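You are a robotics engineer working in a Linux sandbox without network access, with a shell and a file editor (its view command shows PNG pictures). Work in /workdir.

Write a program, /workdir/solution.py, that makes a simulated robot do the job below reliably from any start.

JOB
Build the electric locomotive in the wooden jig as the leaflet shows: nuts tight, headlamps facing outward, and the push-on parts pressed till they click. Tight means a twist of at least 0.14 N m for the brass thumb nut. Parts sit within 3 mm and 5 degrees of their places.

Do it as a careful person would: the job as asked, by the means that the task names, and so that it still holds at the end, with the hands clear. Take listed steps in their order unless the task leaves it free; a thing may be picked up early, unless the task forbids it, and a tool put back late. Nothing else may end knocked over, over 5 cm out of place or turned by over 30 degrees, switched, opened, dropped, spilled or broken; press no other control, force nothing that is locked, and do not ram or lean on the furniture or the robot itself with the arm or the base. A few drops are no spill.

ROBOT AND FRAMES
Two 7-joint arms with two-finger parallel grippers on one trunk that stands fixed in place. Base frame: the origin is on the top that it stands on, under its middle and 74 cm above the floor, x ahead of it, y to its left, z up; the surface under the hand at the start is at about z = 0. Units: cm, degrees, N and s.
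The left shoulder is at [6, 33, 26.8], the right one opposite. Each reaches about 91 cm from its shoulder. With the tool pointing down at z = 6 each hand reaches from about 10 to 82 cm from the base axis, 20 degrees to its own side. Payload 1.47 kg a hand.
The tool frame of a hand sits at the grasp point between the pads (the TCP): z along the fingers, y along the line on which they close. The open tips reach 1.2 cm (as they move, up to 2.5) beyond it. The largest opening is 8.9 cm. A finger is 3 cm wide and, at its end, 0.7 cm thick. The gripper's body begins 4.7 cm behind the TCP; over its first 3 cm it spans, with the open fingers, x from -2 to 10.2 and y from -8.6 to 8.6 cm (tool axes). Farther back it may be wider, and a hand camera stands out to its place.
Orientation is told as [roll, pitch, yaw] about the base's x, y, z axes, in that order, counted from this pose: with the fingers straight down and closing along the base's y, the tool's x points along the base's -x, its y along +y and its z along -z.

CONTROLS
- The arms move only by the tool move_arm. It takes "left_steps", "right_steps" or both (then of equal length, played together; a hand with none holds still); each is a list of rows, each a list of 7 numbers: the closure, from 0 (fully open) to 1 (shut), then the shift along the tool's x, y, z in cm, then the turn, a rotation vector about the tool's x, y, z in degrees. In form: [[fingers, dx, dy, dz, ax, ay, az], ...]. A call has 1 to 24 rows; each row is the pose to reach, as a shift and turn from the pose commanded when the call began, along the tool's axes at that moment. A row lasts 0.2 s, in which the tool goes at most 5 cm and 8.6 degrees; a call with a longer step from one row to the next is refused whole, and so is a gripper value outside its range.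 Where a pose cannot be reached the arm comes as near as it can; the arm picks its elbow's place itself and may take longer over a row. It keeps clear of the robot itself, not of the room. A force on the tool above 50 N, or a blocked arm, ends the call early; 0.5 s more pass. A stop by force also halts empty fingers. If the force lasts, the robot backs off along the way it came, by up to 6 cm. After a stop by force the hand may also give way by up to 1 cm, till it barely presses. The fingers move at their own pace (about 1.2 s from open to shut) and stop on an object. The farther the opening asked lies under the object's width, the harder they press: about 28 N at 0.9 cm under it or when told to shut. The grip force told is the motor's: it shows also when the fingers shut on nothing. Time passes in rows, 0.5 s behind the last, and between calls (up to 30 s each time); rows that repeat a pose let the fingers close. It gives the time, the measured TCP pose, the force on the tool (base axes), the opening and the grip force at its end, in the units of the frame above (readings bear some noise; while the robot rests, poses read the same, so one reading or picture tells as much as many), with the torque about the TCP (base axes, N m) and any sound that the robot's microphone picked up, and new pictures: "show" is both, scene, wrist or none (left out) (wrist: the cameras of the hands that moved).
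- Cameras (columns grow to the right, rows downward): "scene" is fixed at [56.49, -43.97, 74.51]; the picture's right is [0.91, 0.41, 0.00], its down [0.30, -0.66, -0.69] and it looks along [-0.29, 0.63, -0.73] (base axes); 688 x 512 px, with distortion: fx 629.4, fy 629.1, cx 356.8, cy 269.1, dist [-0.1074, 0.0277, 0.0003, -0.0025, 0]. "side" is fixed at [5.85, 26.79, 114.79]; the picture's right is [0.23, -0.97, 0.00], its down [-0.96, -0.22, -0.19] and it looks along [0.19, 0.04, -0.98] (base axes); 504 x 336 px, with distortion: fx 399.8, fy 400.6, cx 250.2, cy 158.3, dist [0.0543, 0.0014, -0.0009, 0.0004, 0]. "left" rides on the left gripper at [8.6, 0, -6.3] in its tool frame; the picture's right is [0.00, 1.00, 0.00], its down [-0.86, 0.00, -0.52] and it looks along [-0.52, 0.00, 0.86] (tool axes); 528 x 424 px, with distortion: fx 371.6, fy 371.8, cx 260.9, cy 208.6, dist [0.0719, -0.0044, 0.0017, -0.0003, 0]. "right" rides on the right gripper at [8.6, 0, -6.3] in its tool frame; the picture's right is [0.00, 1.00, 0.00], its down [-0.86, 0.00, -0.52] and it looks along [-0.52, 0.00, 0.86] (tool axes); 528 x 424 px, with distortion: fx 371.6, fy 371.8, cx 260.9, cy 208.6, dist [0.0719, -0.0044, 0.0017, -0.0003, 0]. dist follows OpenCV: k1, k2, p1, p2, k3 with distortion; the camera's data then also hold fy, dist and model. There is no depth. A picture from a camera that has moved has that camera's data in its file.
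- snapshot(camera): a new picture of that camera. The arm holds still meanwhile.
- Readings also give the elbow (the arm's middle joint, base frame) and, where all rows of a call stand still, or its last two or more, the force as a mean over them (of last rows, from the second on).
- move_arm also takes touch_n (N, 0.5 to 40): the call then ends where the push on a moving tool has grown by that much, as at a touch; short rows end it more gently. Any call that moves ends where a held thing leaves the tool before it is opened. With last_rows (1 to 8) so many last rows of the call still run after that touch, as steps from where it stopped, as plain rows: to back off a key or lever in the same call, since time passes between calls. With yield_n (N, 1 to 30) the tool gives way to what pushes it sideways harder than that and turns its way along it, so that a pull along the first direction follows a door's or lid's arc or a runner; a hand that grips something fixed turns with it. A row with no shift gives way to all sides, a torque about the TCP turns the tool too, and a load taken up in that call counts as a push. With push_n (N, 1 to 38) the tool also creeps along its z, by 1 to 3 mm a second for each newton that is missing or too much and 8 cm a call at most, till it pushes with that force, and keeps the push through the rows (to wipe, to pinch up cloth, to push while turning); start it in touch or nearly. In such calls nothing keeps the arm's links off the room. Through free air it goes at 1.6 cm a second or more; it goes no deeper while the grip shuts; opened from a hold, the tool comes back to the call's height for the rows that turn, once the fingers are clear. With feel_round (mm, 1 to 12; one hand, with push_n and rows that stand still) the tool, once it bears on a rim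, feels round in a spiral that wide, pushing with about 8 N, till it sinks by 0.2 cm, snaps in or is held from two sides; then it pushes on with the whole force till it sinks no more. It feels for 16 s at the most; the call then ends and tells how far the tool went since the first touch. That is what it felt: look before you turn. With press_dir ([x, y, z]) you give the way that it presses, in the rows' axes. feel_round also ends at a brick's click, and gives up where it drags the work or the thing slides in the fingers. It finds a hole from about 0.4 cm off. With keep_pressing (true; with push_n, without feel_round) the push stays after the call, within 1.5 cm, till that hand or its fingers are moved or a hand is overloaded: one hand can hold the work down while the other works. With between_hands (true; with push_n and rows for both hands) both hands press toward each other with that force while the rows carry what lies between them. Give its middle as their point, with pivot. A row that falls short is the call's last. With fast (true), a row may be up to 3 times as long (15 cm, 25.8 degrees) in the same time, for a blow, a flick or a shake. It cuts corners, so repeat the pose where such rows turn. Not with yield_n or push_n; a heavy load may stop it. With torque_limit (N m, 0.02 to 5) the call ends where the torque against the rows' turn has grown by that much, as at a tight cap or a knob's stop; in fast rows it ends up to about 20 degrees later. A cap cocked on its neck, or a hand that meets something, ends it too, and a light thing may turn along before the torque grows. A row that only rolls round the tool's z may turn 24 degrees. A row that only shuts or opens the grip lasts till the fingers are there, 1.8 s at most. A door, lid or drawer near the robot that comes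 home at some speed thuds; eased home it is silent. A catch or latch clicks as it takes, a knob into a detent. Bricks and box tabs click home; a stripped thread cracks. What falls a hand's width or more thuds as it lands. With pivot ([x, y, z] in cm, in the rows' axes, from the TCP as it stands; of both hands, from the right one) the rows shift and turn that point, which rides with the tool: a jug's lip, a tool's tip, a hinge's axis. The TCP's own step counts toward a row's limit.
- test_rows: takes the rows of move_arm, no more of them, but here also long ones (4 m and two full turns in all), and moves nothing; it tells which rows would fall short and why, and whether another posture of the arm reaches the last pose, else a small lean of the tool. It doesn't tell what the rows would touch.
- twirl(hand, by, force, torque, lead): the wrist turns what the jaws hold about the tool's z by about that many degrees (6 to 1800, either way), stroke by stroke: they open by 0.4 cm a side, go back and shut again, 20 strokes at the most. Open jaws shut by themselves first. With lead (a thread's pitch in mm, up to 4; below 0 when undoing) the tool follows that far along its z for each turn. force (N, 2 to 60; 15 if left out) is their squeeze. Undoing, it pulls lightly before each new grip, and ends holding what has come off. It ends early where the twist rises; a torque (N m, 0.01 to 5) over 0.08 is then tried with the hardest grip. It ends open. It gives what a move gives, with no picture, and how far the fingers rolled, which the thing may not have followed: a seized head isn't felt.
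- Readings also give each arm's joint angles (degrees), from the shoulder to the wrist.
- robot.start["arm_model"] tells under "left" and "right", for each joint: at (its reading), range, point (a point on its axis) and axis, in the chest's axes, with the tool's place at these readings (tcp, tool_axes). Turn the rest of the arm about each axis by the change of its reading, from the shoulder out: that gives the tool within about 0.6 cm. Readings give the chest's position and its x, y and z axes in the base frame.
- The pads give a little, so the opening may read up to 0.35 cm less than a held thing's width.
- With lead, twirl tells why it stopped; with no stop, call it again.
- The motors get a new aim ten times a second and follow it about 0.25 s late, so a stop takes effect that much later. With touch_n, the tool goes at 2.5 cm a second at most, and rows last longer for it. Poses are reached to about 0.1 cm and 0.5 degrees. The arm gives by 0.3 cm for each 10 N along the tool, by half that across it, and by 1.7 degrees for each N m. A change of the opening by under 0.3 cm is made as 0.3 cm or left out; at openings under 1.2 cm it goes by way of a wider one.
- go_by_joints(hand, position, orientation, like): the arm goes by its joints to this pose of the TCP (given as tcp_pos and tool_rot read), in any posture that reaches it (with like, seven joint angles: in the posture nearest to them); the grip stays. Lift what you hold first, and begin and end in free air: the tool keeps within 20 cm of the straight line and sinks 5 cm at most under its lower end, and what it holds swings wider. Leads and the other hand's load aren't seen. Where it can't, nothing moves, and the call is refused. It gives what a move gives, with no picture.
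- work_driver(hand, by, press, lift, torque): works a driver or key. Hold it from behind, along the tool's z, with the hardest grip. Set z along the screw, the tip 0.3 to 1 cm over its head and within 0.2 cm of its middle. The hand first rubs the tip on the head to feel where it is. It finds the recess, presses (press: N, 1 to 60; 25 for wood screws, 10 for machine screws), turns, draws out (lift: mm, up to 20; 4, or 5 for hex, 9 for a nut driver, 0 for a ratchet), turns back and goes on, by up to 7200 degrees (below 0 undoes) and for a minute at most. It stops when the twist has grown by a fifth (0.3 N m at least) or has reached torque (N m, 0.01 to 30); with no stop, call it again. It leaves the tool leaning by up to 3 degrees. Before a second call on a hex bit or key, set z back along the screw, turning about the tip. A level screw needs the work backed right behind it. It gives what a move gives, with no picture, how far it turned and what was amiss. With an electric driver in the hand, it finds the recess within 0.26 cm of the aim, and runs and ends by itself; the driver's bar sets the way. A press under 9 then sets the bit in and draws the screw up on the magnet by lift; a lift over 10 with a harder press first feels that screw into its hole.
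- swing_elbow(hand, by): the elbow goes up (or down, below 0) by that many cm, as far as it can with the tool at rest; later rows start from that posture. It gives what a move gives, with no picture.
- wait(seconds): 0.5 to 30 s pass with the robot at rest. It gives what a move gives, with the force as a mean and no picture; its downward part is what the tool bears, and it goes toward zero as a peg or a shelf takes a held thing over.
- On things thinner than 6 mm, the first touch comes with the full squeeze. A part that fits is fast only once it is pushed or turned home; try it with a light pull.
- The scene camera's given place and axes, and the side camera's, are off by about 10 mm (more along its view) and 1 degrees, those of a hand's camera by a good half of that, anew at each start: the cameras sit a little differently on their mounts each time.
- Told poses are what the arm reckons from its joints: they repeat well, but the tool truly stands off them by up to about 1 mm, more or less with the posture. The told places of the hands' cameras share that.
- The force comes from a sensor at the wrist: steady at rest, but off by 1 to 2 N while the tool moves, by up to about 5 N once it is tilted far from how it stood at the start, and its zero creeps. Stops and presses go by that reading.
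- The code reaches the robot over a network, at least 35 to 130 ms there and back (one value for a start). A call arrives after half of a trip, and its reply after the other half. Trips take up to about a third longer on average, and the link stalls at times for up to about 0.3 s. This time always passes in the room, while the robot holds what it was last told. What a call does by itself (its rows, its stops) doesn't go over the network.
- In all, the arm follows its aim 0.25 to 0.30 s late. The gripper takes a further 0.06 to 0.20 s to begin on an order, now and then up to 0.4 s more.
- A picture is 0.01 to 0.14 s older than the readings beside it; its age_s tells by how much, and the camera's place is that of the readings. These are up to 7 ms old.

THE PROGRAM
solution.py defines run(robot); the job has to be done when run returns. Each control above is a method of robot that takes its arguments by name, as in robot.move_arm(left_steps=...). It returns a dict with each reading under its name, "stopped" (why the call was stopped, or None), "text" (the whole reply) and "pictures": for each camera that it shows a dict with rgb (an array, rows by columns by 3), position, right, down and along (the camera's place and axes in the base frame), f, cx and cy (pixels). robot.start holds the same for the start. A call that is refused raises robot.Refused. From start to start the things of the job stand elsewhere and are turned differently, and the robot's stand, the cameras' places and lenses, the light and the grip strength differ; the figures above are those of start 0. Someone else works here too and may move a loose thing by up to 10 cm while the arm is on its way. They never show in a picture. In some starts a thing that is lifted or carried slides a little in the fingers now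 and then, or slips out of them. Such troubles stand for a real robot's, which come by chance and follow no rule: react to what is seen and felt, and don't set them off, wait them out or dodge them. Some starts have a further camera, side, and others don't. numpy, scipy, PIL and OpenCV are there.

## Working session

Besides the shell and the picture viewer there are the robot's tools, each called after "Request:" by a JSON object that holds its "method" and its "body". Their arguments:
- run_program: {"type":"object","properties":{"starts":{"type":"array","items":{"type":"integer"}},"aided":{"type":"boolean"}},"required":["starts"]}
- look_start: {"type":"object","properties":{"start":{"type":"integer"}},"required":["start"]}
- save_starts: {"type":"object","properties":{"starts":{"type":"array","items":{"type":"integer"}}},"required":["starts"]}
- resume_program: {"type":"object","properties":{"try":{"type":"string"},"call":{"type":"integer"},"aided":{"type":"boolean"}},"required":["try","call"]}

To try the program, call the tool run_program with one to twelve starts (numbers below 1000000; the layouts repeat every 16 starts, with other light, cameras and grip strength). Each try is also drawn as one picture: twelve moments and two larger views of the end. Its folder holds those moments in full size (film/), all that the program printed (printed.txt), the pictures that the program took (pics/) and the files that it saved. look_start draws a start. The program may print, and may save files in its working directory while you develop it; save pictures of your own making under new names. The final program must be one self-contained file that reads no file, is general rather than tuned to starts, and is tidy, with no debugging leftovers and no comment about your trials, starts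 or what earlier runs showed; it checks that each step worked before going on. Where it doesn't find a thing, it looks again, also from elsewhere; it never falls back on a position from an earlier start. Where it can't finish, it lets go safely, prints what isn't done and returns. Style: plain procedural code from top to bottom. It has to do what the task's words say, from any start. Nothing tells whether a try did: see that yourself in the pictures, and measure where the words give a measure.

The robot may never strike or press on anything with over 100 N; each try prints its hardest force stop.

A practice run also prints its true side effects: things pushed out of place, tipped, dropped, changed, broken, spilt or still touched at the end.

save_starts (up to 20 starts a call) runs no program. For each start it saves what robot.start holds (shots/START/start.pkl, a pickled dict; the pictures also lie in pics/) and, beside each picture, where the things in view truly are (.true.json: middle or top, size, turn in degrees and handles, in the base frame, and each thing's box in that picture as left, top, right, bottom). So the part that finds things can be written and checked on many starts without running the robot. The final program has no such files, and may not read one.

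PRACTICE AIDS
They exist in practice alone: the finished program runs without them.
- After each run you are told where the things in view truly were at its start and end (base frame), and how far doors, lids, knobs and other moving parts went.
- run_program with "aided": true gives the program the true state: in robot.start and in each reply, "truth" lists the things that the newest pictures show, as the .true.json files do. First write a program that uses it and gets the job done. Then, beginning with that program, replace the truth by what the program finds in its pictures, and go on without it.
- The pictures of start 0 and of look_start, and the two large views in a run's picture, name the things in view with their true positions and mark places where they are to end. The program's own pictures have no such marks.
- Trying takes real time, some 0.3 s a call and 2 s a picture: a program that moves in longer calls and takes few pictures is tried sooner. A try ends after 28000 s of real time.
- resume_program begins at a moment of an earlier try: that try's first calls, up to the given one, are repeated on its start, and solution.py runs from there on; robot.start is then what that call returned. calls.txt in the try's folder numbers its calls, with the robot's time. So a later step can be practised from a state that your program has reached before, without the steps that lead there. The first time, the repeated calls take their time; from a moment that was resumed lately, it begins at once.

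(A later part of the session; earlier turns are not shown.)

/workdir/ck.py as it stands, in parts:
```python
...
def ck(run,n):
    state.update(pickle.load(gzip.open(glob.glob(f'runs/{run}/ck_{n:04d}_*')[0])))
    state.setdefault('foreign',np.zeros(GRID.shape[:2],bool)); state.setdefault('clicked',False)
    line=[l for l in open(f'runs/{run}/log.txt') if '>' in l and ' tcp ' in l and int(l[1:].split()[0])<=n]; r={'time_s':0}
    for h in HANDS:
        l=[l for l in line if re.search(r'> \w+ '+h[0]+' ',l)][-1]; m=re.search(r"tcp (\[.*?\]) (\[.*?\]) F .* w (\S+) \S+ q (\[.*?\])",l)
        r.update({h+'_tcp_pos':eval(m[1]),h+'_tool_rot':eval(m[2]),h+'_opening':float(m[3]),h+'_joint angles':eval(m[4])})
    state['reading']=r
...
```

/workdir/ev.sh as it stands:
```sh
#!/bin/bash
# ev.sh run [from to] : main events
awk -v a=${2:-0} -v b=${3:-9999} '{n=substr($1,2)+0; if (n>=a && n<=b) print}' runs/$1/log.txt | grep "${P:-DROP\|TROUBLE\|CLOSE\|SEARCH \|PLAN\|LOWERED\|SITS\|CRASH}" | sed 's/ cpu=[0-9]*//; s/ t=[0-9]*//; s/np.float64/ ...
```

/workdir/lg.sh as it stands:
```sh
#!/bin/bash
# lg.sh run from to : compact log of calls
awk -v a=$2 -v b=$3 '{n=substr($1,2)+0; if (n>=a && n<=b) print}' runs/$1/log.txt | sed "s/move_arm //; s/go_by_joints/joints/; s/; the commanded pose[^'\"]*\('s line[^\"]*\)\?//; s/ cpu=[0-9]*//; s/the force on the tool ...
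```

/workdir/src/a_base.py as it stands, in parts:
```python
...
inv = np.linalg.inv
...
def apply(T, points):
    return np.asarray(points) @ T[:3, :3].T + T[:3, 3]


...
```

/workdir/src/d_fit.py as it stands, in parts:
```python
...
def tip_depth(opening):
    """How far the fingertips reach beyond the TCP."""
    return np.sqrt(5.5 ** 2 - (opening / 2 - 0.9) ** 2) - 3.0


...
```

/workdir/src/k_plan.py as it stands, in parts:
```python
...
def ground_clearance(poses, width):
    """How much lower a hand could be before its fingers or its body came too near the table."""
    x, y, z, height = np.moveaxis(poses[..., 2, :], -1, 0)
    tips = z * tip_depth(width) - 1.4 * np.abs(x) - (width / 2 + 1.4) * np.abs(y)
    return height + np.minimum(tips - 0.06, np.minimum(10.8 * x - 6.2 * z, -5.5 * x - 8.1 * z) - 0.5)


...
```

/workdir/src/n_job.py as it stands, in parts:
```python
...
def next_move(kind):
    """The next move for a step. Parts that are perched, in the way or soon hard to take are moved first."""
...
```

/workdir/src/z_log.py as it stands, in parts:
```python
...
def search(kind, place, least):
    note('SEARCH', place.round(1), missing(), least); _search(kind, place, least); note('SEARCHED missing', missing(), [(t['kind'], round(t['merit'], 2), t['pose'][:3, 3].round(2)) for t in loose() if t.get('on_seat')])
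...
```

```bash
cd /workdir && W=200 ./lg.sh 024_start29 66 76 | tail -12; echo; W=200 ./lg.sh 024_start29 286 295 | tail -9; echo; W=200 ./lg.sh 024_start31 172 182 | tail -9; echo;  W=200 ./lg.sh 024_start26 136 146 | tail -8; echo;  W=200 ./lg.sh 024_start27 893 903 | tail -8; echo;  W=200 ./lg.sh 024_start28 958 968 | tail -8
```

```text
[66 t=126] > joints r tcp [50.08,-33.79,36.86] [-0.2,0.3,130.5] F [-0.2,-0.4,0]  w 8.88 0.1  
[67 t=128] > joints r tcp [45.71,3.52,18.08] [0,-0.2,125.7] F [0,-0.4,-0.1]  w 8.88 0  
[68 t=130] > r (2,[0.44,0,0,0,0,0,0]) tcp [45.7,3.61,18.07] [0,-0.2,125.7] F [-0.3,-0.4,0.1]  w 5 0  
[70 t=131] view 14 right pick_up F [-0.1,-0.3,-0.1]
[70 t=131] relocate chassis True 0.53 [-0.1 -0.12 -0.01 -0. 0.01 -0.01]
[71 t=132] > r (2,[0.57,0,0,0,0,0,0]) tcp [45.7,3.6,18.07] [0,-0.2,125.7] F [0,-0.4,0]  w 3.81 0  
[72 t=134] > joints r tcp [43.68,6.39,6.87] [0.1,-0.2,125.7] F [-0.2,-0.3,0.1]  w 3.81 0  
[73 t=137] > r (14,[0.57,-0.02,0.03,4.04,0,0,-0]) {'touch_n': 3} tcp [43.62,6.36,2.77] [0.1,-0.2,125.7] F [-0.1,-0.3,0.1]  w 3.81 0.1  
[74 t=139] > r (2,[1,0,0,0,0,0,0]) tcp [43.63,6.35,2.77] [0,-0.2,125.7] F [0.3,-0.2,0]  w 2.41 27.6  
[76 t=140] view 15 right take F [-0.2,-0.1,0.2]
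[76 t=140] took chassis 0.2 [ 0. -0.07 -0. ] [-0. -0. -0.79] w 2.41
[76 t=140] TROUBLE the fingers did not get the chassis as they should

[289 t=534] view 49 left pick_up F [-0.2,-0.3,-0.8]
[289 t=534] relocate motor True 0.55 [ 0.05 0.11 -0. 0. 0. -0.21]
[290 t=536] > l (2,[0.65,0,0,0,0,0,0]) tcp [21.09,-6.72,13.27] [-0.1,0.2,167.4] F [-0.3,-0.5,-0.7]  w 3.07 0.1  
[291 t=538] > joints l tcp [18.21,-6.22,7.51] [0,0,167.3] F [-0.4,-0.5,-0.6]  w 3.07 0.1  
[292 t=541] > l (14,[0.65,0.06,0,3.99,-0,0,0]) {'touch_n': 3} tcp [18.25,-6.23,3.51] [0,0,167.3] F [-0.3,-0.5,-0.4]  w 3.07 0  
[293 t=543] > l (2,[1,0,0,0,0,0,0]) tcp [18.25,-6.23,3.51] [0,0,167.3] F [-0.2,-0.5,-0.5]  w 0 22.8  
[295 t=544] view 50 left take F [-0.2,-0.5,-0.5]
[295 t=544] took motor 0.07 [0.17 0.1 0. ] [-0. 0.01 -0.58] w 0
[295 t=544] TROUBLE the fingers did not get the motor as they should

[176 t=302] view 32 left pick_up F [-0.1,0.2,-0.1]
[176 t=302] relocate motor True 0.61 [-0.1 0.06 -0.01 -0. 0. 0.02]
[177 t=304] > l (2,[0.65,0,0,0,0,0,0]) tcp [35.43,31.28,11.58] [-0.1,0.1,95.5] F [-0.1,0.2,-0.2]  w 3.07 0  
[178 t=305] > joints l tcp [35.52,32.3,7.6] [0,0.1,95.5] F [-0.1,0.3,-0.1]  w 3.07 0.1  
[179 t=308] > l (14,[0.65,0.01,-0,4,0,-0,-0]) {'touch_n': 3} tcp [35.5,32.31,3.61] [0,0.1,95.5] F [-0.2,0.3,-0.1]  w 3.07 0.2  
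[180 t=310] > l (2,[1,0,0,0,0,0,0]) tcp [35.49,32.31,3.61] [-0.1,0.1,95.5] F [-0.1,0.2,0]  w 0 22.2  
[182 t=311] view 33 left take F [-0.1,0.3,-0.1]
[182 t=311] took motor 0.1 [0.18 0.06 0. ] [-0. 0.01 -0.38] w 0
[182 t=311] TROUBLE the fingers did not get the motor as they should

[140 t=295] relocate wheelset True 0.49 [ 0.04 -0.11 0.01 0. -0. -0.46]
[141 t=297] > r (2,[0.42,0,0,0,0,0,0]) tcp [40.01,23.16,10.83] [-0.2,0,0.4] F [-0.6,-0.1,0.1]  w 5.28 0.1  
[142 t=298] > joints r tcp [40.86,23.08,7.11] [0,0,-0.1] F [-0.2,0.1,-0.2]  w 5.28 0  
[143 t=302] > r (14,[0.42,0.01,0.03,4,0,-0,-0]) {'touch_n': 3} tcp [40.83,23.12,3.08] [-0.1,0,-0.1] F [0.4,-0.4,0]  w 5.28 0.1  
[144 t=304] > r (2,[1,0,0,0,0,0,0]) tcp [40.83,23.12,3.07] [0,0,-0.1] F [0.5,-0.3,0.3]  w 0 20.7  
[146 t=305] view 28 right take F [0.4,-0.4,0.2]
[146 t=305] took wheelset 0 [-0. -0.01 -0. ] [ 0. -0. 0.06] w 0
[146 t=305] TROUBLE the fingers did not get the wheelset as they should

[897 t=2038] relocate lamp True 0.66 [ 0.05 -0. 0.05 0. 3.53 0. ]
[898 t=2040] > r (2,[0.67,0,0,0,0,0,0]) tcp [43.07,-28.54,6.1] [-0.1,49.9,54.4] F [-0.4,-0.3,1.6]  w 2.88 0  
[899 t=2041] > joints r tcp [40.91,-31.9,6.73] [-0.1,49.9,58.1] F [-0.4,-0.2,1.6]  w 2.88 0.2  
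[900 t=2045] > r (14,[0.67,-3.04,0,2.54,-0,0,-0]) {'touch_n': 3} tcp [40.91,-31.87,2.78] [-0.1,49.9,58.1] F [-0.5,-0.1,1.7]  w 2.88 0  
[901 t=2046] > r (2,[1,0,0,0,0,0,0]) tcp [40.92,-31.87,2.78] [-0.1,49.9,58.1] F [-0.5,-0.1,1.6]  w 0 22.7  ['stopped in row 2: the held thing left the tool']
[903 t=2047] view 157 right take F [-0.5,-0.1,1.6]
[903 t=2047] took lamp 0.6 [0. 0. 0.] [ 0. -0. -0.] w 0
[903 t=2047] TROUBLE the fingers did not get the lamp as they should

[962 t=2066] relocate lamp True 0.55 [ 0.04 -0. 0.04 -0. -0.32 0. ]
[963 t=2068] > r (2,[0.67,0,0,0,0,0,0]) tcp [49.67,-40.84,9.17] [-0.2,60.1,-95.4] F [0.3,0.1,0.4]  w 2.85 0  
[964 t=2070] > joints r tcp [52.28,-32.17,6.6] [-0.4,59.9,-55.6] F [0,0.3,0.6]  w 2.85 0  
[965 t=2074] > r (14,[0.67,-3.52,-0.02,1.98,-0,0,-0]) {'touch_n': 3} tcp [52.3,-32.3,2.59] [-0.3,59.9,-55.7] F [-0.9,-0.5,1.9]  w 2.85 0.1  
[966 t=2076] > r (2,[1,0,0,0,0,0,0]) tcp [52.3,-32.3,2.59] [-0.3,59.9,-55.7] F [-0.3,0,0.7]  w 0 19.6  
[968 t=2077] view 152 right take F [-0.2,-0.2,1]
[968 t=2077] took lamp 0.6 [0. 0. 0.] [ 0. 0. -0.] w 0
[968 t=2077] TROUBLE the fingers did not get the lamp as they should
```

```bash
cd /workdir && cat show.py | head -40; W=190 ./ev.sh 024_start27 860 1030; echo; W=190 ./ev.sh 024_start28 880 1100
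```

```text
exec(open('dev.py').read())
def use(v):
    state.update(mount=v['mount'],zoom=v['zoom'],wood=v['wood']); state['told mount']=v['told mount']
def items_of(v):
    it=list(v['things'])
    if v['held']: it.append((v['held'][0],v['tool']@v['held'][1]))
    return it
if __name__=='__main__':
    V=load_views(sys.argv[1]); V={v['number']:v for v in V}; ims=[]; half=int(os.environ.get('HALF',212)); N=int(os.environ.get('N',480))
    for a in sys.argv[2:]:
        raw=a.endswith('r'); v=V[int(a.rstrip('r'))]; use(v)
        c=(264,212) if half>=212 else project(v,apply(v['tool'],[(0,0,float(os.environ.get('Z',2.5)))]))[0]
        it=[(k,T) for k,T in items_of(v) if inside(v,project(v,apply(T,MODELS[k]['edge']))).any()]
        im=overlay(v,it,N=N,centre=c,half=half,raw=raw); cv2.putText(im,a,(5,20),0,.6,(255,255,0),2); ims.append(im)
    sheet(ims,min(len(ims),int(os.environ.get('COLS',3))))
[866] TROUBLE the lamp slipped out of the fingers
[869] SEARCH [49.7 -43.1 8.2] ['lamp'] 0.42
[891] CLOSE lamp True 0.56 rest [62.33 -35.02 0.56] up [-0 -1. 0] truth []
[891] PLAN lamp right 12.0 False [39.35 -34.4 0.64] [39.88 -33.67 0] w 1.5 tilt 50 up 0.0
[903] TROUBLE the fingers did not get the lamp as they should
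[915] CLOSE lamp True 0.62 rest [38.69 -35. 0.53] up [0 1. 0] truth []
[915] PLAN lamp right 13.0 False [62.33 -35.02 0.56] [61.41 -34.66 0] w 1.5 tilt 60 up 0.0
[949] CLOSE lamp True 0.57 rest [61.56 -34.68 -0.09] up [0 0 1.] truth []
[949] PLAN lamp right 0.0 True [61.56 -34.68 -0.09] [31.89 -6. 8.86] w 1.2 tilt 0 up 1.0
[976] LOWERED lamp right [-0.2 -0.19 0.07 -0.27 0.54 -0.08]
[986] SITS_WELL lamp 0.66 [0 -0 0.01 -0.11 -0.18 -0.23]
[986] PLAN lamp right 18.0 False [38.69 -35. 0.53] [39.07 -29.48 0.65] w 1.5 tilt 0 up 0.0
[1013] CLOSE lamp True 0.59 rest [39.18 -29.47 0.54] up [0 1. -0] truth []
[1013] PLAN lamp right 11.4 False [39.18 -29.47 0.54] [39.88 -30.18 0] w 1.5 tilt 60 up -0.0
[1026] TROUBLE go_by_joints was refused: it found no way there; nothing moved

[892] TROUBLE go_by_joints was refused: it found no way there; nothing moved
[902] PLAN lamp left 0.0 True [28.12 -16.68 0] [31.77 4.05 8.89] w 1.2 tilt 0 up 1.0
[926] LOWERED lamp left [0.01 0.02 0.09 -0.09 0.43 0.06]
[936] SITS_WELL lamp 0.77 [0.03 0 0.05 -0.13 -0.09 -0.14]
[936] PLAN lamp right 16.7 False [50.23 -31.19 0.65] [50.58 -29.76 0.65] w 1.5 tilt 0 up 0.0
[956] PLAN lamp right 9.8 False [50.58 -29.76 0.65] [51.16 -30.66 0] w 1.5 tilt 60 up 0.0
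[968] TROUBLE the fingers did not get the lamp as they should
[980] CLOSE lamp False 0 rest [0 0 0] up [0 0 1.] truth []
[980] SEARCH [50.6 -29.8 0.6] ['lamp'] 0.42
[1000] CLOSE lamp True 0.58 rest [58.05 -27.41 0.67] up [0 1. 0] truth []
[1000] PLAN lamp right 16.9 False [58.05 -27.41 0.67] [58.81 -27.12 0.65] w 1.5 tilt 0 up 0.0
[1027] CLOSE lamp True 0.6 rest [58.79 -27.1 0.68] up [0 1. -0] truth []
[1027] PLAN lamp right 10.2 False [58.79 -27.1 0.68] [58.66 -28.09 0] w 1.5 tilt 60 up -0.0
[1057] CLOSE lamp True 0.56 rest [58.71 -28.14 0.03] up [0 0 1.] truth []
[1057] PLAN lamp right 0.0 True [58.71 -28.14 0.03] [32.06 20.16 8.9] w 1.2 tilt 0 up 1.0
[1082] LOWERED lamp right [-0.05 0.06 0.06 0.2 0.03 0.19]
[1091] SITS_WELL lamp 0.77 [0.04 0.02 0.03 -0.03 -0.42 0.26]
```

```bash
cd /workdir && HALF=130 N=400 COLS=4 python show.py 024_start27 156 157 157r 158 && cp v/a.png v/b.png && HALF=130 N=400 COLS=4 python show.py 024_start28 151 152 152r 153 && python -c "
import cv2,numpy as np
cv2.imwrite('v/a.png',np.vstack([cv2.imread('v/b.png'),cv2.imread('v/a.png')]))"
```

```text
(no output)
```

View /workdir/v/a.png

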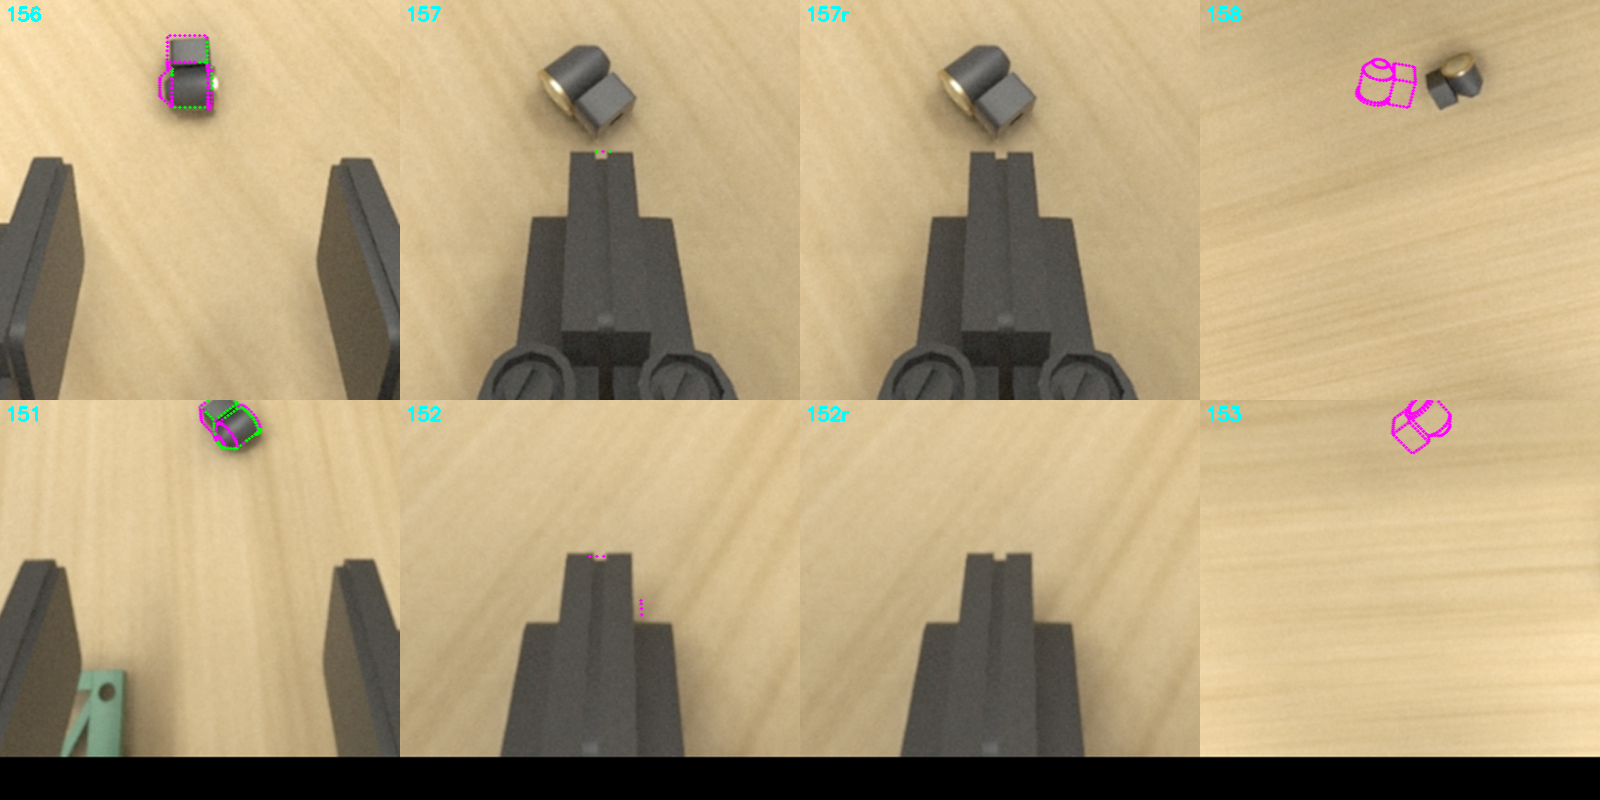

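```bash
cd /workdir && cat > t_stat.py <<'EOF'
import glob, re, collections, sys
for f in sorted(glob.glob('runs/0[12]*/log.txt')):
    L = open(f).read().split('\n')
    for i, l in enumerate(L):
        if 'PLAN lamp' in l and 'w 1.5' in l:
            out = 'ok'
            rel = ''
            for m in L[i+1:]:
                if 'PLAN' in m: break
                if 'relocate' in m: rel = m.split('relocate lamp')[-1][:12]
                if 'TROUBLE' in m and 'go_by' not in m: out = m.split('TROUBLE')[1][:40]; break
                if ' took ' in m: out = 'took ' + m.split('took lamp')[-1][:5] + m[-7:]
            print(f[5:17], l.split(']')[0].split()[0], re.search(r'tilt.*', l).group(0), rel, out)
EOF
python t_stat.py | tail -70
```

```text
019_start18/ [862 tilt 60 up 0.0  True 0.73 [ took  0.69 w 1.47
019_start18/ [918 tilt 60 up 0.0  True 0.69 [ took  0.74 w 1.47
019_start20/ [714 tilt 60 up -0.0  True 0.73 [ took  0.68 w 1.48
019_start20/ [771 tilt -40 up 0.0  True 0.73 [  the right arm stopped on its way: None
019_start20/ [828 tilt -40 up -0.0  True 0.7 [-  the right arm stopped on its way: None
019_start20/ [887 tilt -40 up -0.0  True 0.73 [  the right arm stopped on its way: None
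019_start20/ [945 tilt -40 up -0.0  True 0.71 [  the right arm stopped on its way: None
019_start20/ [1002 tilt -40 up -0.0  True 0.71 [  the right arm stopped on its way: None
019_start20/ [1061 tilt -40 up -0.0  True 0.74 [  the right arm stopped on its way: None
022_start12/ [1049 tilt 50 up 0.0  True 0.71 [  the fingers did not get the lamp as the
022_start12/ [1072 tilt 0 up 0.0  True 0.66 [ took  0.59 w 1.48
022_start12/ [1108 tilt 60 up -0.0  True 0.61 [ took  0.62 w 1.48
022_start12/ [1194 tilt 0 up 0.0  True 0.67 [ took  0.49 w 1.43
022_start12/ [1211 tilt 60 up 0.0  True 0.69 [ took  0.7  w 1.43
022_start12/ [1267 tilt 0 up 0.0  True 0.66 [ took  0.54 w 1.48
022_start12/ [1304 tilt 60 up -0.0  True 0.65 [ took  0.66 w 1.43
022_start13/ [40 tilt 0 up 0.0  True 0.76 [ took  0.47 w 1.44
022_start14/ [936 tilt 60 up 0.0  True 0.69 [ took  0.6  w 1.44
022_start14/ [992 tilt 0 up 0.0  True 0.7 [  took  0.63 w 1.44
022_start14/ [1011 tilt 60 up 0.0  True 0.71 [ took  0.65 w 1.48
022_start9/l [1005 tilt 60 up -0.0  True 0.64 [ took  0.64 w 1.45
022_start9/l [1173 tilt -30 up -0.0  True 0.73 [ took  0.7  w 1.45
022_start9/l [1190 tilt 60 up -0.0  True 0.64 [ took  0.62 w 1.48
024_start24/ [825 tilt 50 up -0.0  True 0.65 [ took  0.49 w 1.41
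024_start24/ [903 tilt 60 up 0.0  True 0.63 [ took  0.64 w 1.47
024_start25/ [943 tilt 60 up -0.0  True 0.7 [  took  0.5  w 1.44
024_start25/ [1003 tilt 60 up -0.0  True 0.73 [ took  0.72 w 1.44
024_start26/ [990 tilt 60 up 0.0  True 0.73 [ ok
024_start26/ [995 tilt 0 up 0.0  True 0.65 [ took  0.7  w 1.44
024_start26/ [1013 tilt 60 up 0.0  True 0.66 [ took  0.62 w 1.44
024_start26/ [1110 tilt 0 up -0.0  True 0.76 [ took  0.71 w 1.44
024_start26/ [1130 tilt 60 up -0.0  True 0.64 [ took  0.56 w 1.44
024_start27/ [850 tilt 50 up -0.0  True 0.66 [  the lamp slipped out of the fingers
024_start27/ [891 tilt 50 up 0.0  True 0.66 [  the fingers did not get the lamp as the
024_start27/ [915 tilt 60 up 0.0  True 0.7 [- took  0.63 w 1.48
024_start27/ [986 tilt 0 up 0.0  True 0.77 [ took  0.63 w 1.48
024_start27/ [1013 tilt 60 up -0.0  True 0.65 [ took  0.65 w 1.44
024_start28/ [857 tilt 0 up -0.0  True 0.7 [- took  0.69 w 1.44
024_start28/ [878 tilt 60 up -0.0  True 0.66 [ took  0.57 w 1.44
024_start28/ [936 tilt 0 up 0.0  True 0.66 [ took  0.46 w 1.44
024_start28/ [956 tilt 60 up 0.0  True 0.55 [  the fingers did not get the lamp as the
024_start28/ [1000 tilt 0 up 0.0  True 0.65 [ took  0.58 w 1.44
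024_start28/ [1027 tilt 60 up -0.0  True 0.65 [ took  0.53 w 1.44
024_start29/ [42 tilt 0 up 0.0  True 0.74 [ took  0.68 w 1.44
024_start29/ [864 tilt 0 up 0.0  True 0.73 [ took  0.68 w 1.44
024_start29/ [882 tilt 60 up 0.0  True 0.64 [ took  0.72 w 1.48
024_start29/ [936 tilt 0 up 0.0  True 0.66 [ took  0.58 w 1.48
024_start29/ [957 tilt 60 up 0.0  True 0.58 [ took  0.44 w 1.48
024_start30/ [778 tilt 60 up -0.0  True 0.69 [ took  0.34 w 1.44
024_start30/ [835 tilt 0 up -0.0  True 0.69 [ took  0.67 w 1.44
024_start30/ [852 tilt 60 up -0.0  True 0.7 [  took  0.39 w 1.44
024_start31/ [796 tilt 60 up 0.0  True 0.67 [ took  0.67 w 1.47
024_start31/ [857 tilt 0 up 0.0  True 0.66 [ took  0.55 w 1.44
024_start31/ [876 tilt 50 up 0.0  True 0.69 [ took  0.65 w 1.44
```

```bash
cd /workdir && python t_stat.py | grep -v "tilt 60\|tilt 0 " | head -40; python t_stat.py | grep "tilt 60" | awk '{print ($0 ~ /took/) ? "ok" : "other"}' | sort | uniq -c; cat dev.py | head -30; cat ck.py | head -30
```

```text
019_start20/ [771 tilt -40 up 0.0  True 0.73 [  the right arm stopped on its way: None
019_start20/ [828 tilt -40 up -0.0  True 0.7 [-  the right arm stopped on its way: None
019_start20/ [887 tilt -40 up -0.0  True 0.73 [  the right arm stopped on its way: None
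019_start20/ [945 tilt -40 up -0.0  True 0.71 [  the right arm stopped on its way: None
019_start20/ [1002 tilt -40 up -0.0  True 0.71 [  the right arm stopped on its way: None
019_start20/ [1061 tilt -40 up -0.0  True 0.74 [  the right arm stopped on its way: None
022_start12/ [1049 tilt 50 up 0.0  True 0.71 [  the fingers did not get the lamp as the
022_start9/l [1173 tilt -30 up -0.0  True 0.73 [ took  0.7  w 1.45
024_start24/ [825 tilt 50 up -0.0  True 0.65 [ took  0.49 w 1.41
024_start27/ [850 tilt 50 up -0.0  True 0.66 [  the lamp slipped out of the fingers
024_start27/ [891 tilt 50 up 0.0  True 0.66 [  the fingers did not get the lamp as the
024_start31/ [876 tilt 50 up 0.0  True 0.69 [ took  0.65 w 1.44
     24 ok
      2 other
import pickle, ast, re, time, sys, glob, json, os
os.system("rm -f /workdir/v/a.png")
for f in sorted(glob.glob('/workdir/src/[a-y]_*.py')): exec(compile(open(f).read(),f,'exec'))
np.set_printoptions(suppress=True,linewidth=200,precision=2)
def read_pose(r,h):
    state['reading']=r; return hand_pose(h)
def setup(s):
    r=pickle.load(open(f'/workdir/shots/{s}/start.pkl','rb'))
    state['told mount']={h:inv(read_pose(r,h))@told_pose(r['pictures'][h]) for h in HANDS}
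    state.update(mount=dict(state['told mount']),zoom={h:1. for h in HANDS},arms=r['arm_model'],chest=np.array(r['chest position']),things=[],held=None); return r
def load_log(p):
    return [dict(make_view(h,r['pictures'][h],r[h+'_opening']),name=n) for h,n,r in pickle.load(open(p,'rb'))]
def overlay(view,items,N=480,pad=1.15,blockers=(),centre=None,half=None,gamma=.7,raw=False):
    pts=np.vstack([project(view,apply(T,np.vstack(MODELS[k]['corners']))) for k,T in items]) if centre is None else None
    c=(pts.min(0)+pts.max(0))/2 if centre is None else np.array(centre); w=(pts.max(0)-pts.min(0)).max()/2*pad+3 if half is None else half
    k=N/2/w; M=np.array([[k,0,N/2-k*c[0]],[0,k,N/2-k*c[1]]])
    im=cv2.warpAffine(view['rgb'][:,:,::-1],M,(N,N),flags=cv2.INTER_CUBIC); im=(255*(im/255.)**gamma).astype(np.uint8)
    if raw: return im
    for kind,T in items:
        m=MODELS[kind]; i=visible_edges(view,m,T,[b for b in list(items)+list(blockers) if b[1] is not T],5000)
        if len(i)==0: continue
        P=apply(T,m['edge'][i]); A=m['along'][i]@T[:3,:3].T
        o,s,_=edge_offsets(view,P,A,1.5); g=trust(s)*np.exp(-(o/.9)**2)
        for p,q in zip(project(view,P)@M[:,:2].T+M[:,2],g):
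            cv2.circle(im,(int(p[0]*8),int(p[1]*8)),8,(0,255,0) if q>.4 else (255,0,255),-1,cv2.LINE_AA,3)
    return im
def sheet(ims,cols,path='v/a.png'):
    ims=list(ims)
    while len(ims)%cols: ims.append(ims[0]*0)
    cv2.imwrite(path,np.vstack([np.hstack(ims[i:i+cols]) for i in range(0,len(ims),cols)]))
exec(open('show.py').read().split("if __name__")[0])
import gzip
def ck(run,n):
    state.update(pickle.load(gzip.open(glob.glob(f'runs/{run}/ck_{n:04d}_*')[0])))
    state.setdefault('foreign',np.zeros(GRID.shape[:2],bool)); state.setdefault('clicked',False)
    line=[l for l in open(f'runs/{run}/log.txt') if '>' in l and ' tcp ' in l and int(l[1:].split()[0])<=n]; r={'time_s':0}
    for h in HANDS:
        l=[l for l in line if re.search(r'> \w+ '+h[0]+' ',l)][-1]; m=re.search(r"tcp (\[.*?\]) (\[.*?\]) F .* w (\S+) \S+ q (\[.*?\])",l)
        r.update({h+'_tcp_pos':eval(m[1]),h+'_tool_rot':eval(m[2]),h+'_opening':float(m[3]),h+'_joint angles':eval(m[4])})
    state['reading']=r
def note(*a): print(*a)
```

```bash
cd /workdir && ls runs/024_start27 | grep ck_08; cat > t1.py <<'EOF'
exec(open('dev.py').read()); exec(open('ck.py').read().split("\n",1)[1])
def describe(run,n):
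    ck(run,n); m=next_move('lamp'); G=m['grip']; w=m['width']; T=m['start']@G
    tip=apply(G,(0,0,tip_depth(w)))
    loc=apply(inv(G),[(0.7,0,1.4),(-0.8,0,1.4)])
    print(run,n,'cost',round(m['cost'],1),'tilt',round(np.degrees(np.arcsin(T[2,0]))),'tip in part',tip,'z dir',G[:3,2],'axis in pad: x',loc[0,0].round(2),'depth',(tip_depth(w)-loc[0,2]).round(2),'ground',ground_clearance(T,w).round(2),'up',m['start'][2,:3], 'goal ground', ground_clearance(m['goal']@G,w).round(2), np.degrees(np.arcsin((m['goal']@G)[2,0])).round())
for run,n in (('024_start27',850),('024_start27',891),('024_start27',915),('024_start28',956),('024_start24',825),('024_start31',876),('024_start31',796),('024_start31',857)): describe(run,n)
EOF
python t1.py
```

```text
ck_0819_pantograph.pkl.gz
ck_0850_lamp.pkl.gz
ck_0866_recover.pkl.gz
ck_0891_lamp.pkl.gz
024_start27 850 cost 11.4 tilt 50 tip in part [-0.05  0.52  1.  ] z dir [-0.   -0.64 -0.77] axis in pad: x -0.66 depth -0.03 ground 0.03 up [ 0.  1. -0.] goal ground 0.04 -40.0
024_start27 891 cost 12.0 tilt 50 tip in part [-0.05  0.52  1.  ] z dir [-0.   -0.64 -0.77] axis in pad: x -0.66 depth -0.03 ground 0.03 up [0. 1. 0.] goal ground 0.04 -40.0
024_start27 915 cost 13.0 tilt 60 tip in part [-0.05 -0.78  0.95] z dir [ 0.    0.5  -0.87] axis in pad: x -0.9 depth -0.0 ground 0.06 up [-0. -1.  0.] goal ground 0.19 -30.0
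024_start28 956 cost 9.8 tilt 60 tip in part [-0.05  0.66  0.8 ] z dir [-0.   -0.5  -0.87] axis in pad: x -0.87 depth 0.19 ground 0.04 up [0. 1. 0.] goal ground 0.04 -30.0
024_start24 825 cost 14.3 tilt 50 tip in part [-0.05  0.46  1.01] z dir [-0.   -0.64 -0.77] axis in pad: x -0.6 depth -0.0 ground 0.0 up [ 0.  1. -0.] goal ground 0.06 -40.0
024_start31 876 cost 10.9 tilt 50 tip in part [-0.05  0.52  1.  ] z dir [-0.   -0.64 -0.77] axis in pad: x -0.66 depth -0.03 ground 0.04 up [0. 1. 0.] goal ground 0.04 -40.0
024_start31 796 cost 11.4 tilt 60 tip in part [-0.05  0.66  0.8 ] z dir [-0.   -0.5  -0.87] axis in pad: x -0.87 depth 0.19 ground 0.04 up [0. 1. 0.] goal ground 0.04 -30.0
024_start31 857 cost 17.6 tilt 0 tip in part [-0.05 -0.3   1.4 ] z dir [-0. -1. -0.] axis in pad: x -0.0 depth 0.3 ground 0.29 up [0. 1. 0.] goal ground 0.29 0.0
```

```bash
cd /workdir && cat src/j_t_lost.py
```

```text
# ---------------------------------------------------------------- finding a part that has gone astray

ANYHOW = (1, 1, 1, 15, 15, 15)
SURE, DOUBTFUL = 0.42, 0.27  # the merits at which a part counts as found


def render(view, solids):
    """For each pixel: how far off the nearest of some solids is, a number for its face and the limits of its paint."""
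    shape, eye = view["rgb"].shape[:2], camera(view)[:3, 3]
    rays = unit(ground(view, np.indices(shape)[::-1].reshape(2, -1).T) - eye).reshape(*shape, 3)
    depth, faces, limits, count = np.full(shape, np.inf), np.zeros(shape, int), np.zeros((*shape, 6), np.float32), 1
    for kind, T in solids:
        model = MODELS[kind]
        heights = model["normals"] @ apply(inv(T), eye) - model["levels"]
        for corners, paint, planes in zip(model["corners"], model["paints"], np.split(np.arange(len(heights)), model["firsts"][1:])):
            outline = cv2.convexHull(np.rint(project(view, apply(T, corners))).astype(np.int32))
            pixels, planes = np.nonzero(cv2.fillConvexPoly(np.zeros(shape, np.uint8), outline, 1)), planes[heights[planes] > 0]
            reach = heights[planes] / np.maximum(-rays[pixels] @ T[:3, :3] @ model["normals"][planes].T, 1e-3)
            nearer = reach.max(1) < depth[pixels] + 0.002
            pixels, reach = tuple(np.array(pixels)[:, nearer]), reach[nearer]
            depth[pixels], faces[pixels], limits[pixels] = reach.max(1), count + planes[reach.argmax(1)], PAINTS[paint]
        count += len(heights)
    return depth, faces, limits


def against_the_known(view, solids):
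    """A copy of a view in which all that looks as the known solids should counts as bare, and the leaflet as unseen."""
    found, (depth, faces, limits) = colours(view), render(view, solids)
    usual = fits(found, limits) & (faces > 0)
    shades = ndimage.median(found[..., 0], faces * usual, np.arange(faces.max() + 1))
    usual &= np.abs(found[..., 0] - shades[faces]) < 0.3
    odd = cv2.morphologyEx(np.uint8(~usual & ~view["bare"]), cv2.MORPH_OPEN, np.ones((3, 3), np.uint8))
    printed = silhouette(view, [("leaflet", state["leaflet"] @ flat(-1.0, y)) for y in (-1, 1)])
    useless = view["fingers"] | (printed > 0)
    return dict(view, bare=odd == 0, fingers=useless, covered=useless, screened=useless, depth=depth)


def odd_patches(kind, views, place, radius):
    """Groups of points near a place at which all views show something unknown in a part's colours, the largest first."""
    for view in views:
        painted = np.any([fits(colours(view), np.array(PAINTS[paint])) for paint in set(MODELS[kind]["paints"]) - {"dark"}], 0)
        view["odd"] = cv2.morphologyEx(np.uint8(painted & ~view["bare"]), cv2.MORPH_CLOSE, np.ones((3, 3), np.uint8)) > 0
    points = lattice(*[np.arange(-radius, radius, 0.4)] * 2, np.arange(0.4, 14, 0.4)) + place * [1, 1, 0]
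    seen, odd = tally(views, points, "odd")
    points = points[(seen > 1) & (odd == seen) & work_area()[cells(points)] & (fixed_room(points) > 0.5)]
    taken = np.zeros(GRID.shape[:2], np.uint8)
    taken[cells(points)] = 1
    labels = cv2.connectedComponents(cv2.dilate(taken, np.ones((2, 2), np.uint8)))[1][cells(points)]
    return sorted((points[labels == k] for k in set(labels) if (labels == k).sum() > 3), key=len, reverse=True)


def supports(solids):
    """The least and the most that the height of some solids may be at each cell."""
    heights = np.zeros(GRID.shape[:2], np.float32)
    for kind, T in solids:
        stamp(heights, kind, T)
    block = np.ones((3, 3), np.uint8)
    return cv2.erode(heights, block), cv2.dilate(heights, block)


def misfit(kind, poses, heights):
    """How far each pose of a part has to be raised or lowered to rest on the table or on something else."""
    model = MODELS[kind]
    points = carried(poses, np.vstack([thinned(model["skin"], 80), thinned(model["edge"], 80)]))
    least, most = ((np.broadcast_to(surface, GRID.shape[:2])[cells(points)] - points[..., 2]).max(1) for surface in heights)
    return np.clip(0, least - 0.1, most + 0.1)


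def placed(kind, middles, turns, heights):
    """Poses of a part with the given turns that bring its middle near to some places, resting on what is there."""
    poses = np.tile(np.eye(4), (len(middles), 1, 1))
    poses[:, :3, :3], poses[:, :3, 3] = turns.as_matrix(), middles - turns.apply(MODELS[kind]["centre"])
    poses[:, 2, 3] += misfit(kind, poses, heights)
    return poses


def jolted(kind, poses, steps, heights):
    turns = Rotation.from_matrix(poses[:, :3, :3]) * Rotation.from_rotvec(steps[:, 3:] * 1.5 / np.roll(extent(kind), 1).clip(2))
    return placed(kind, carried(poses, MODELS[kind]["centre"][None])[:, 0] + steps[:, :3], turns, heights)


def evolve(kind, patch, turns, views, heights):
    """The poses near a patch in which a part agrees best with the colours, bred from some turns by trial and selection."""
    dice, model = state["dice"], MODELS[kind]
    arms = turns.apply(dice.choice(model["skin"], len(turns)) - model["centre"]) / 2
    poses = placed(kind, dice.choice(patch, len(turns)) - arms, turns, heights)
    merits = likeness(kind, poses, views, 60)
    for kept, step in zip((96, 48, 32, 24, 16, 12, 8, 6, 4), np.geomspace(0.3, 0.05, 9)):
        poses = np.repeat(poses[np.argsort(-merits)[:kept]], 20, 0)
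        poses = jolted(kind, poses, dice.normal(0, step, (len(poses), 6)) * (np.arange(len(poses)) % 20 > 0)[:, None], heights)
        merits = likeness(kind, poses, views, 60 + 1500 // kept).reshape(kept, 20)
        poses, merits = poses[20 * np.arange(kept) + merits.argmax(1)], merits.max(1)
    return list(poses[merits > 0.3])


def any_attitude(kind, patch, views, heights):
    """Poses for a part at a patch: from each of the ways in which it can rest, and from any turn at all."""
    dice = state["dice"]
    spins = Rotation.from_rotvec(np.outer(dice.uniform(0, 360, 1000), UP), degrees=True)
    families = [(spins * Rotation.from_rotvec(turn, degrees=True), heights) for turn in any_way_up(kind)]
    families += [(Rotation.from_quat(dice.normal(size=(4000, 4))), limits) for limits in (heights, (0, heights[1]))]
    return [T for turns, limits in families for T in evolve(kind, patch, turns, views, limits)]


def weighed(kind, T, views, spread, solids, heights):
    """A guess at a part among known things. It has no merit unless it is in sight, rests on something and runs into nothing."""
    T, match, colour = fitted(kind, T, views, spread, solids)
    points = apply(T, thinned(MODELS[kind]["skin"], 60))
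    shown = np.mean([lookup(view, points)[0] for view in views])
    doubt = 1 - 0.4 * state["foreign"][cells(points)].mean()
    guess = dict(kind=kind, pose=T, merit=match * np.sqrt(min(1, colour / 0.5)) * min(1, shown / 0.6) * doubt)
    if abs(misfit(kind, T[None], (0, heights[1]))[0]) > 0.3 or any(overlap(guess, dict(kind=k, pose=P)) for k, P in solids[:-1]):
        guess["merit"] = 0
    return guess


def best_of(guesses):
    """The guess with most merit; in doubt an upright one."""
    return max(guesses, key=lambda guess: guess["merit"] * (1 + 0.03 * (guess["pose"][2, 2] > 0.9)),
               default=dict(pose=np.eye(4), merit=0))


def best_perch(kind, patch, views, solids, heights):
    """The likeliest way for a part to lie at a patch: found by its colours, then improved by trial against its edges."""
    guess = best_of(weighed(kind, T, views, ANYHOW, solids, heights) for T in any_attitude(kind, patch, views, heights))
    for step in np.geomspace(0.6, 0.2, 60) if guess["merit"] > 0.15 else []:
        T = jolted(kind, guess["pose"][None], state["dice"].normal(0, step, (1, 6)), (0, heights[1]))[0]
        guess = best_of([guess, weighed(kind, T, views, ANYHOW, solids, heights)])
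    return guess


def shift_of_assembly(views):
    """How all that is built so far has to move to agree with pictures, and how well it then matches."""
    def fit_from(start, reaches, most):
        solids = [(kind, start @ T) for kind, T in solids_of(assembly())]
        change, match = refine(solids, views, (0.4, 0.4, 0.003, 0.003, 0.003, 0.7), reaches, (), most)
        return change @ start, match
    found = [fit_from(flat(x, y), (6, 4, 2.5, 1.5), 200) for x, y, _ in lattice(*[(0, -0.35, 0.35)] * 2, [0])]
    found.append(fit_from(np.eye(4), (14, 9, 6, 4, 2.5, 1.5), 200))
    return fit_from(max(found, key=lambda fit: fit[1])[0], (2.5, 1.5, 1.2), 600)


def in_line_with_the_jig(view):
    """A view whose pose is put right by what it shows of the jig and the parts in it."""
    change, match = shift_of_assembly([view])
    return dict(view, tool=inv(change) @ view["tool"]) if match > 0.3 else view


def by_the_jig(points, along, across):
    return (np.abs(apply(inv(state["things"][0]["pose"]), points)[..., :2]) < (along, across)).all(-1)


def views_round(place, distances, tilts):
    """Pictures of a place from three sides, with the nearer hand."""
    hand = min(HANDS, key=lambda hand: norm(place[:2] - shoulder(hand)[:2]))
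    park(other(hand))
    set_fingers(hand, WIDEST)
    views, facing = [], bearing_of(hand, pose(place)) + 180 + state["dice"].uniform(-20, 20)
    for turn in (0, 75, -75, 35, -35, 110, -110):
        poses = [looking_at(hand, place, distance, facing + turn, tilt) for tilt in tilts for distance in distances]
        if len(views) < 3 and travel_to_any(hand, poses):
            views.append(look(hand))
    return [in_line_with_the_jig(view) if by_the_jig(place, 16, 9) else view for view in views]


def on_a_seat(kind, views, place, radius):
    """A part that views show in or just over one of its open seats near a place. None if there is none."""
    found = []
    for seat in (seat_pose(kind, seat) for seat in open_seats(kind)):
        for height in np.arange(0, min(STEPS[kind][3], 2.7), 0.25) if norm((seat[:3, 3] - place)[:2]) < radius else []:
            T = raised(seat, height)
            change, match = refine([(kind, T)], views, (0.1, 0.1, 0.1, 1, 1, 2), (3, 2, 1.5, 1.2), solids_of(assembly()), 600, T)
            shown = np.mean([in_sight(view, apply(T, thinned(MODELS[kind]["skin"], 60)), ()) for view in views])
            found.append(dict(kind=kind, pose=change @ T, merit=match * (shown > 0.4), perched=True, on_seat=True))
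    return best_of(found) if best_of(found)["merit"] > SURE else None


def nut_as_it_lies(T, views):
    """A nut that lies flat looks alike either way up, but for the rim of its collar, which shows when that is on top."""
    if abs(T[2, 2]) < 0.9:
        return T
    over = pose((0, 0, 1.1), (180, 0, 0))
    T = T if T[2, 2] > 0 else T @ over
    ring, strengths = np.insert(arc(0, 0, 0.76, 0, 350, 36), 2, 1.0, 1), []
    for view in views:
        near = ring[ring[:, :2] @ unit(apply(inv(T), camera(view)[:3, 3])[:2]) > 0.4]
        reach = 0.12 * pixels_per_cm(view, T[:3, 3])
        strengths.append(np.median(edge_offsets(view, apply(T, near), unit(np.cross(UP, near)) @ T[:3, :3].T, reach)[1]))
    return T @ over if np.median(strengths) > 0.03 else T


def make_out(thing, views):
    """How a part lies that is near its supposed place: at rest on the table, or else perched on something."""
    kind, place, solids = thing["kind"], middle(thing["kind"], thing["pose"]), surroundings(thing)
    views, heights = [against_the_known(view, solids) for view in views], supports(solids[:-1])
    patches_near = odd_patches(kind, views, place, 3 + extent(kind).max() / 2)[:3]
    free = best_of([weighed(kind, thing["pose"], views, ANYHOW, solids, heights)]
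                   + [best_perch(kind, patch, views, solids, heights) for patch in patches_near])
    places = np.vstack([place, middle(kind, free["pose"]) + lattice(*[(0, -0.5, 0.5)] * 2, [0])])
    poses = [T for turn in any_way_up(kind) for T, _ in likely_poses(kind, resting(kind, turn), places, views)]
    at_rest = best_of(weighed(kind, T, views, ON_THE_TABLE, solids, heights) for T in poses)
    leaning = hand_room(free["pose"][None], MODELS[kind]["edge"], obstacles(thing, clutter=0), -9)[0] < 0.5
    shift = norm(middle(kind, free["pose"]) - middle(kind, at_rest["pose"]))
    differ = shift > 0.3 or norm(attitude(kind, free["pose"]) - attitude(kind, at_rest["pose"])) > 0.12
    perched = differ and at_rest["merit"] < (0.92 if leaning else 0.8) * free["merit"]
    guess = dict(free if perched else at_rest, perched=perched, on_seat=False)
    return dict(guess, pose=nut_as_it_lies(guess["pose"], views)) if kind == "nut" else guess


def look_closely(thing, least=DOUBTFUL):
    """Makes sure of a part that may have come to lie in any way, or forgets it. Returns whether it is there."""
    kind, place = thing["kind"], middle(thing["kind"], thing["pose"])
    views = views_round(place, np.array([21, 26, 32]) + extent(kind).max() / 2, (0, 15, -15, 30))
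    if len(views) < 2:
        return True
    thing.update(on_a_seat(kind, views, thing["pose"][:3, 3], 3) or make_out(thing, views), roomy=False)
    thing["astray"] = thing["perched"] or thing["pose"][2, 2] < 0.9
    if thing["merit"] < least:
        forget(thing)
    map_clutter(views, work_area() & (norm(GRID - place[:2], axis=-1) < 6 + extent(kind).max() / 2))
    return thing["merit"] >= least


def update_map(views, where, least=SURE):
    """Forgets the parts that have left their places, finds the missing ones and enters the rest as clutter."""
    for thing in loose():
        if where[cells(thing["pose"][:3, 3])]:
            cover(views, surroundings(thing))
            shown = best_views(views, apply(thing["pose"], thinned(MODELS[thing["kind"]]["skin"], 60)))
            if shown and likeness(thing["kind"], thing["pose"][None], shown, 200)[0] < -0.1:
                forget(thing)
    count = len(state["things"])
    recognise(views, where, any_way_up)
    map_clutter(views, where)
    for thing in state["things"][count:]:
        look_closely(thing, least)


def search(kind, place, least):
    """Looks round a place for a missing part: at its seats, on the table and on whatever stands there."""
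    views = views_round(place * [1, 1, 0], (36, 42), (15, 30, 0, -15))
    if views:
        state["things"] += filter(None, [on_a_seat(kind, views, place, 18)])
        update_map(views, work_area() & (norm(GRID - place[:2], axis=-1) < 18), least)
    if len(views) > 1 and kind in missing():
        solids = surroundings()
        views, heights = [against_the_known(view, solids) for view in views], supports(solids[:-1])
        found = [best_perch(kind, patch, views, solids, heights) for patch in odd_patches(kind, views, place, 18)[:8]]
        for guess in sorted(found, key=lambda guess: -guess["merit"])[:3]:
            if guess["merit"] > 0.6 * least and kind in missing():
                state["things"].append(guess)
                look_closely(guess, least)
```

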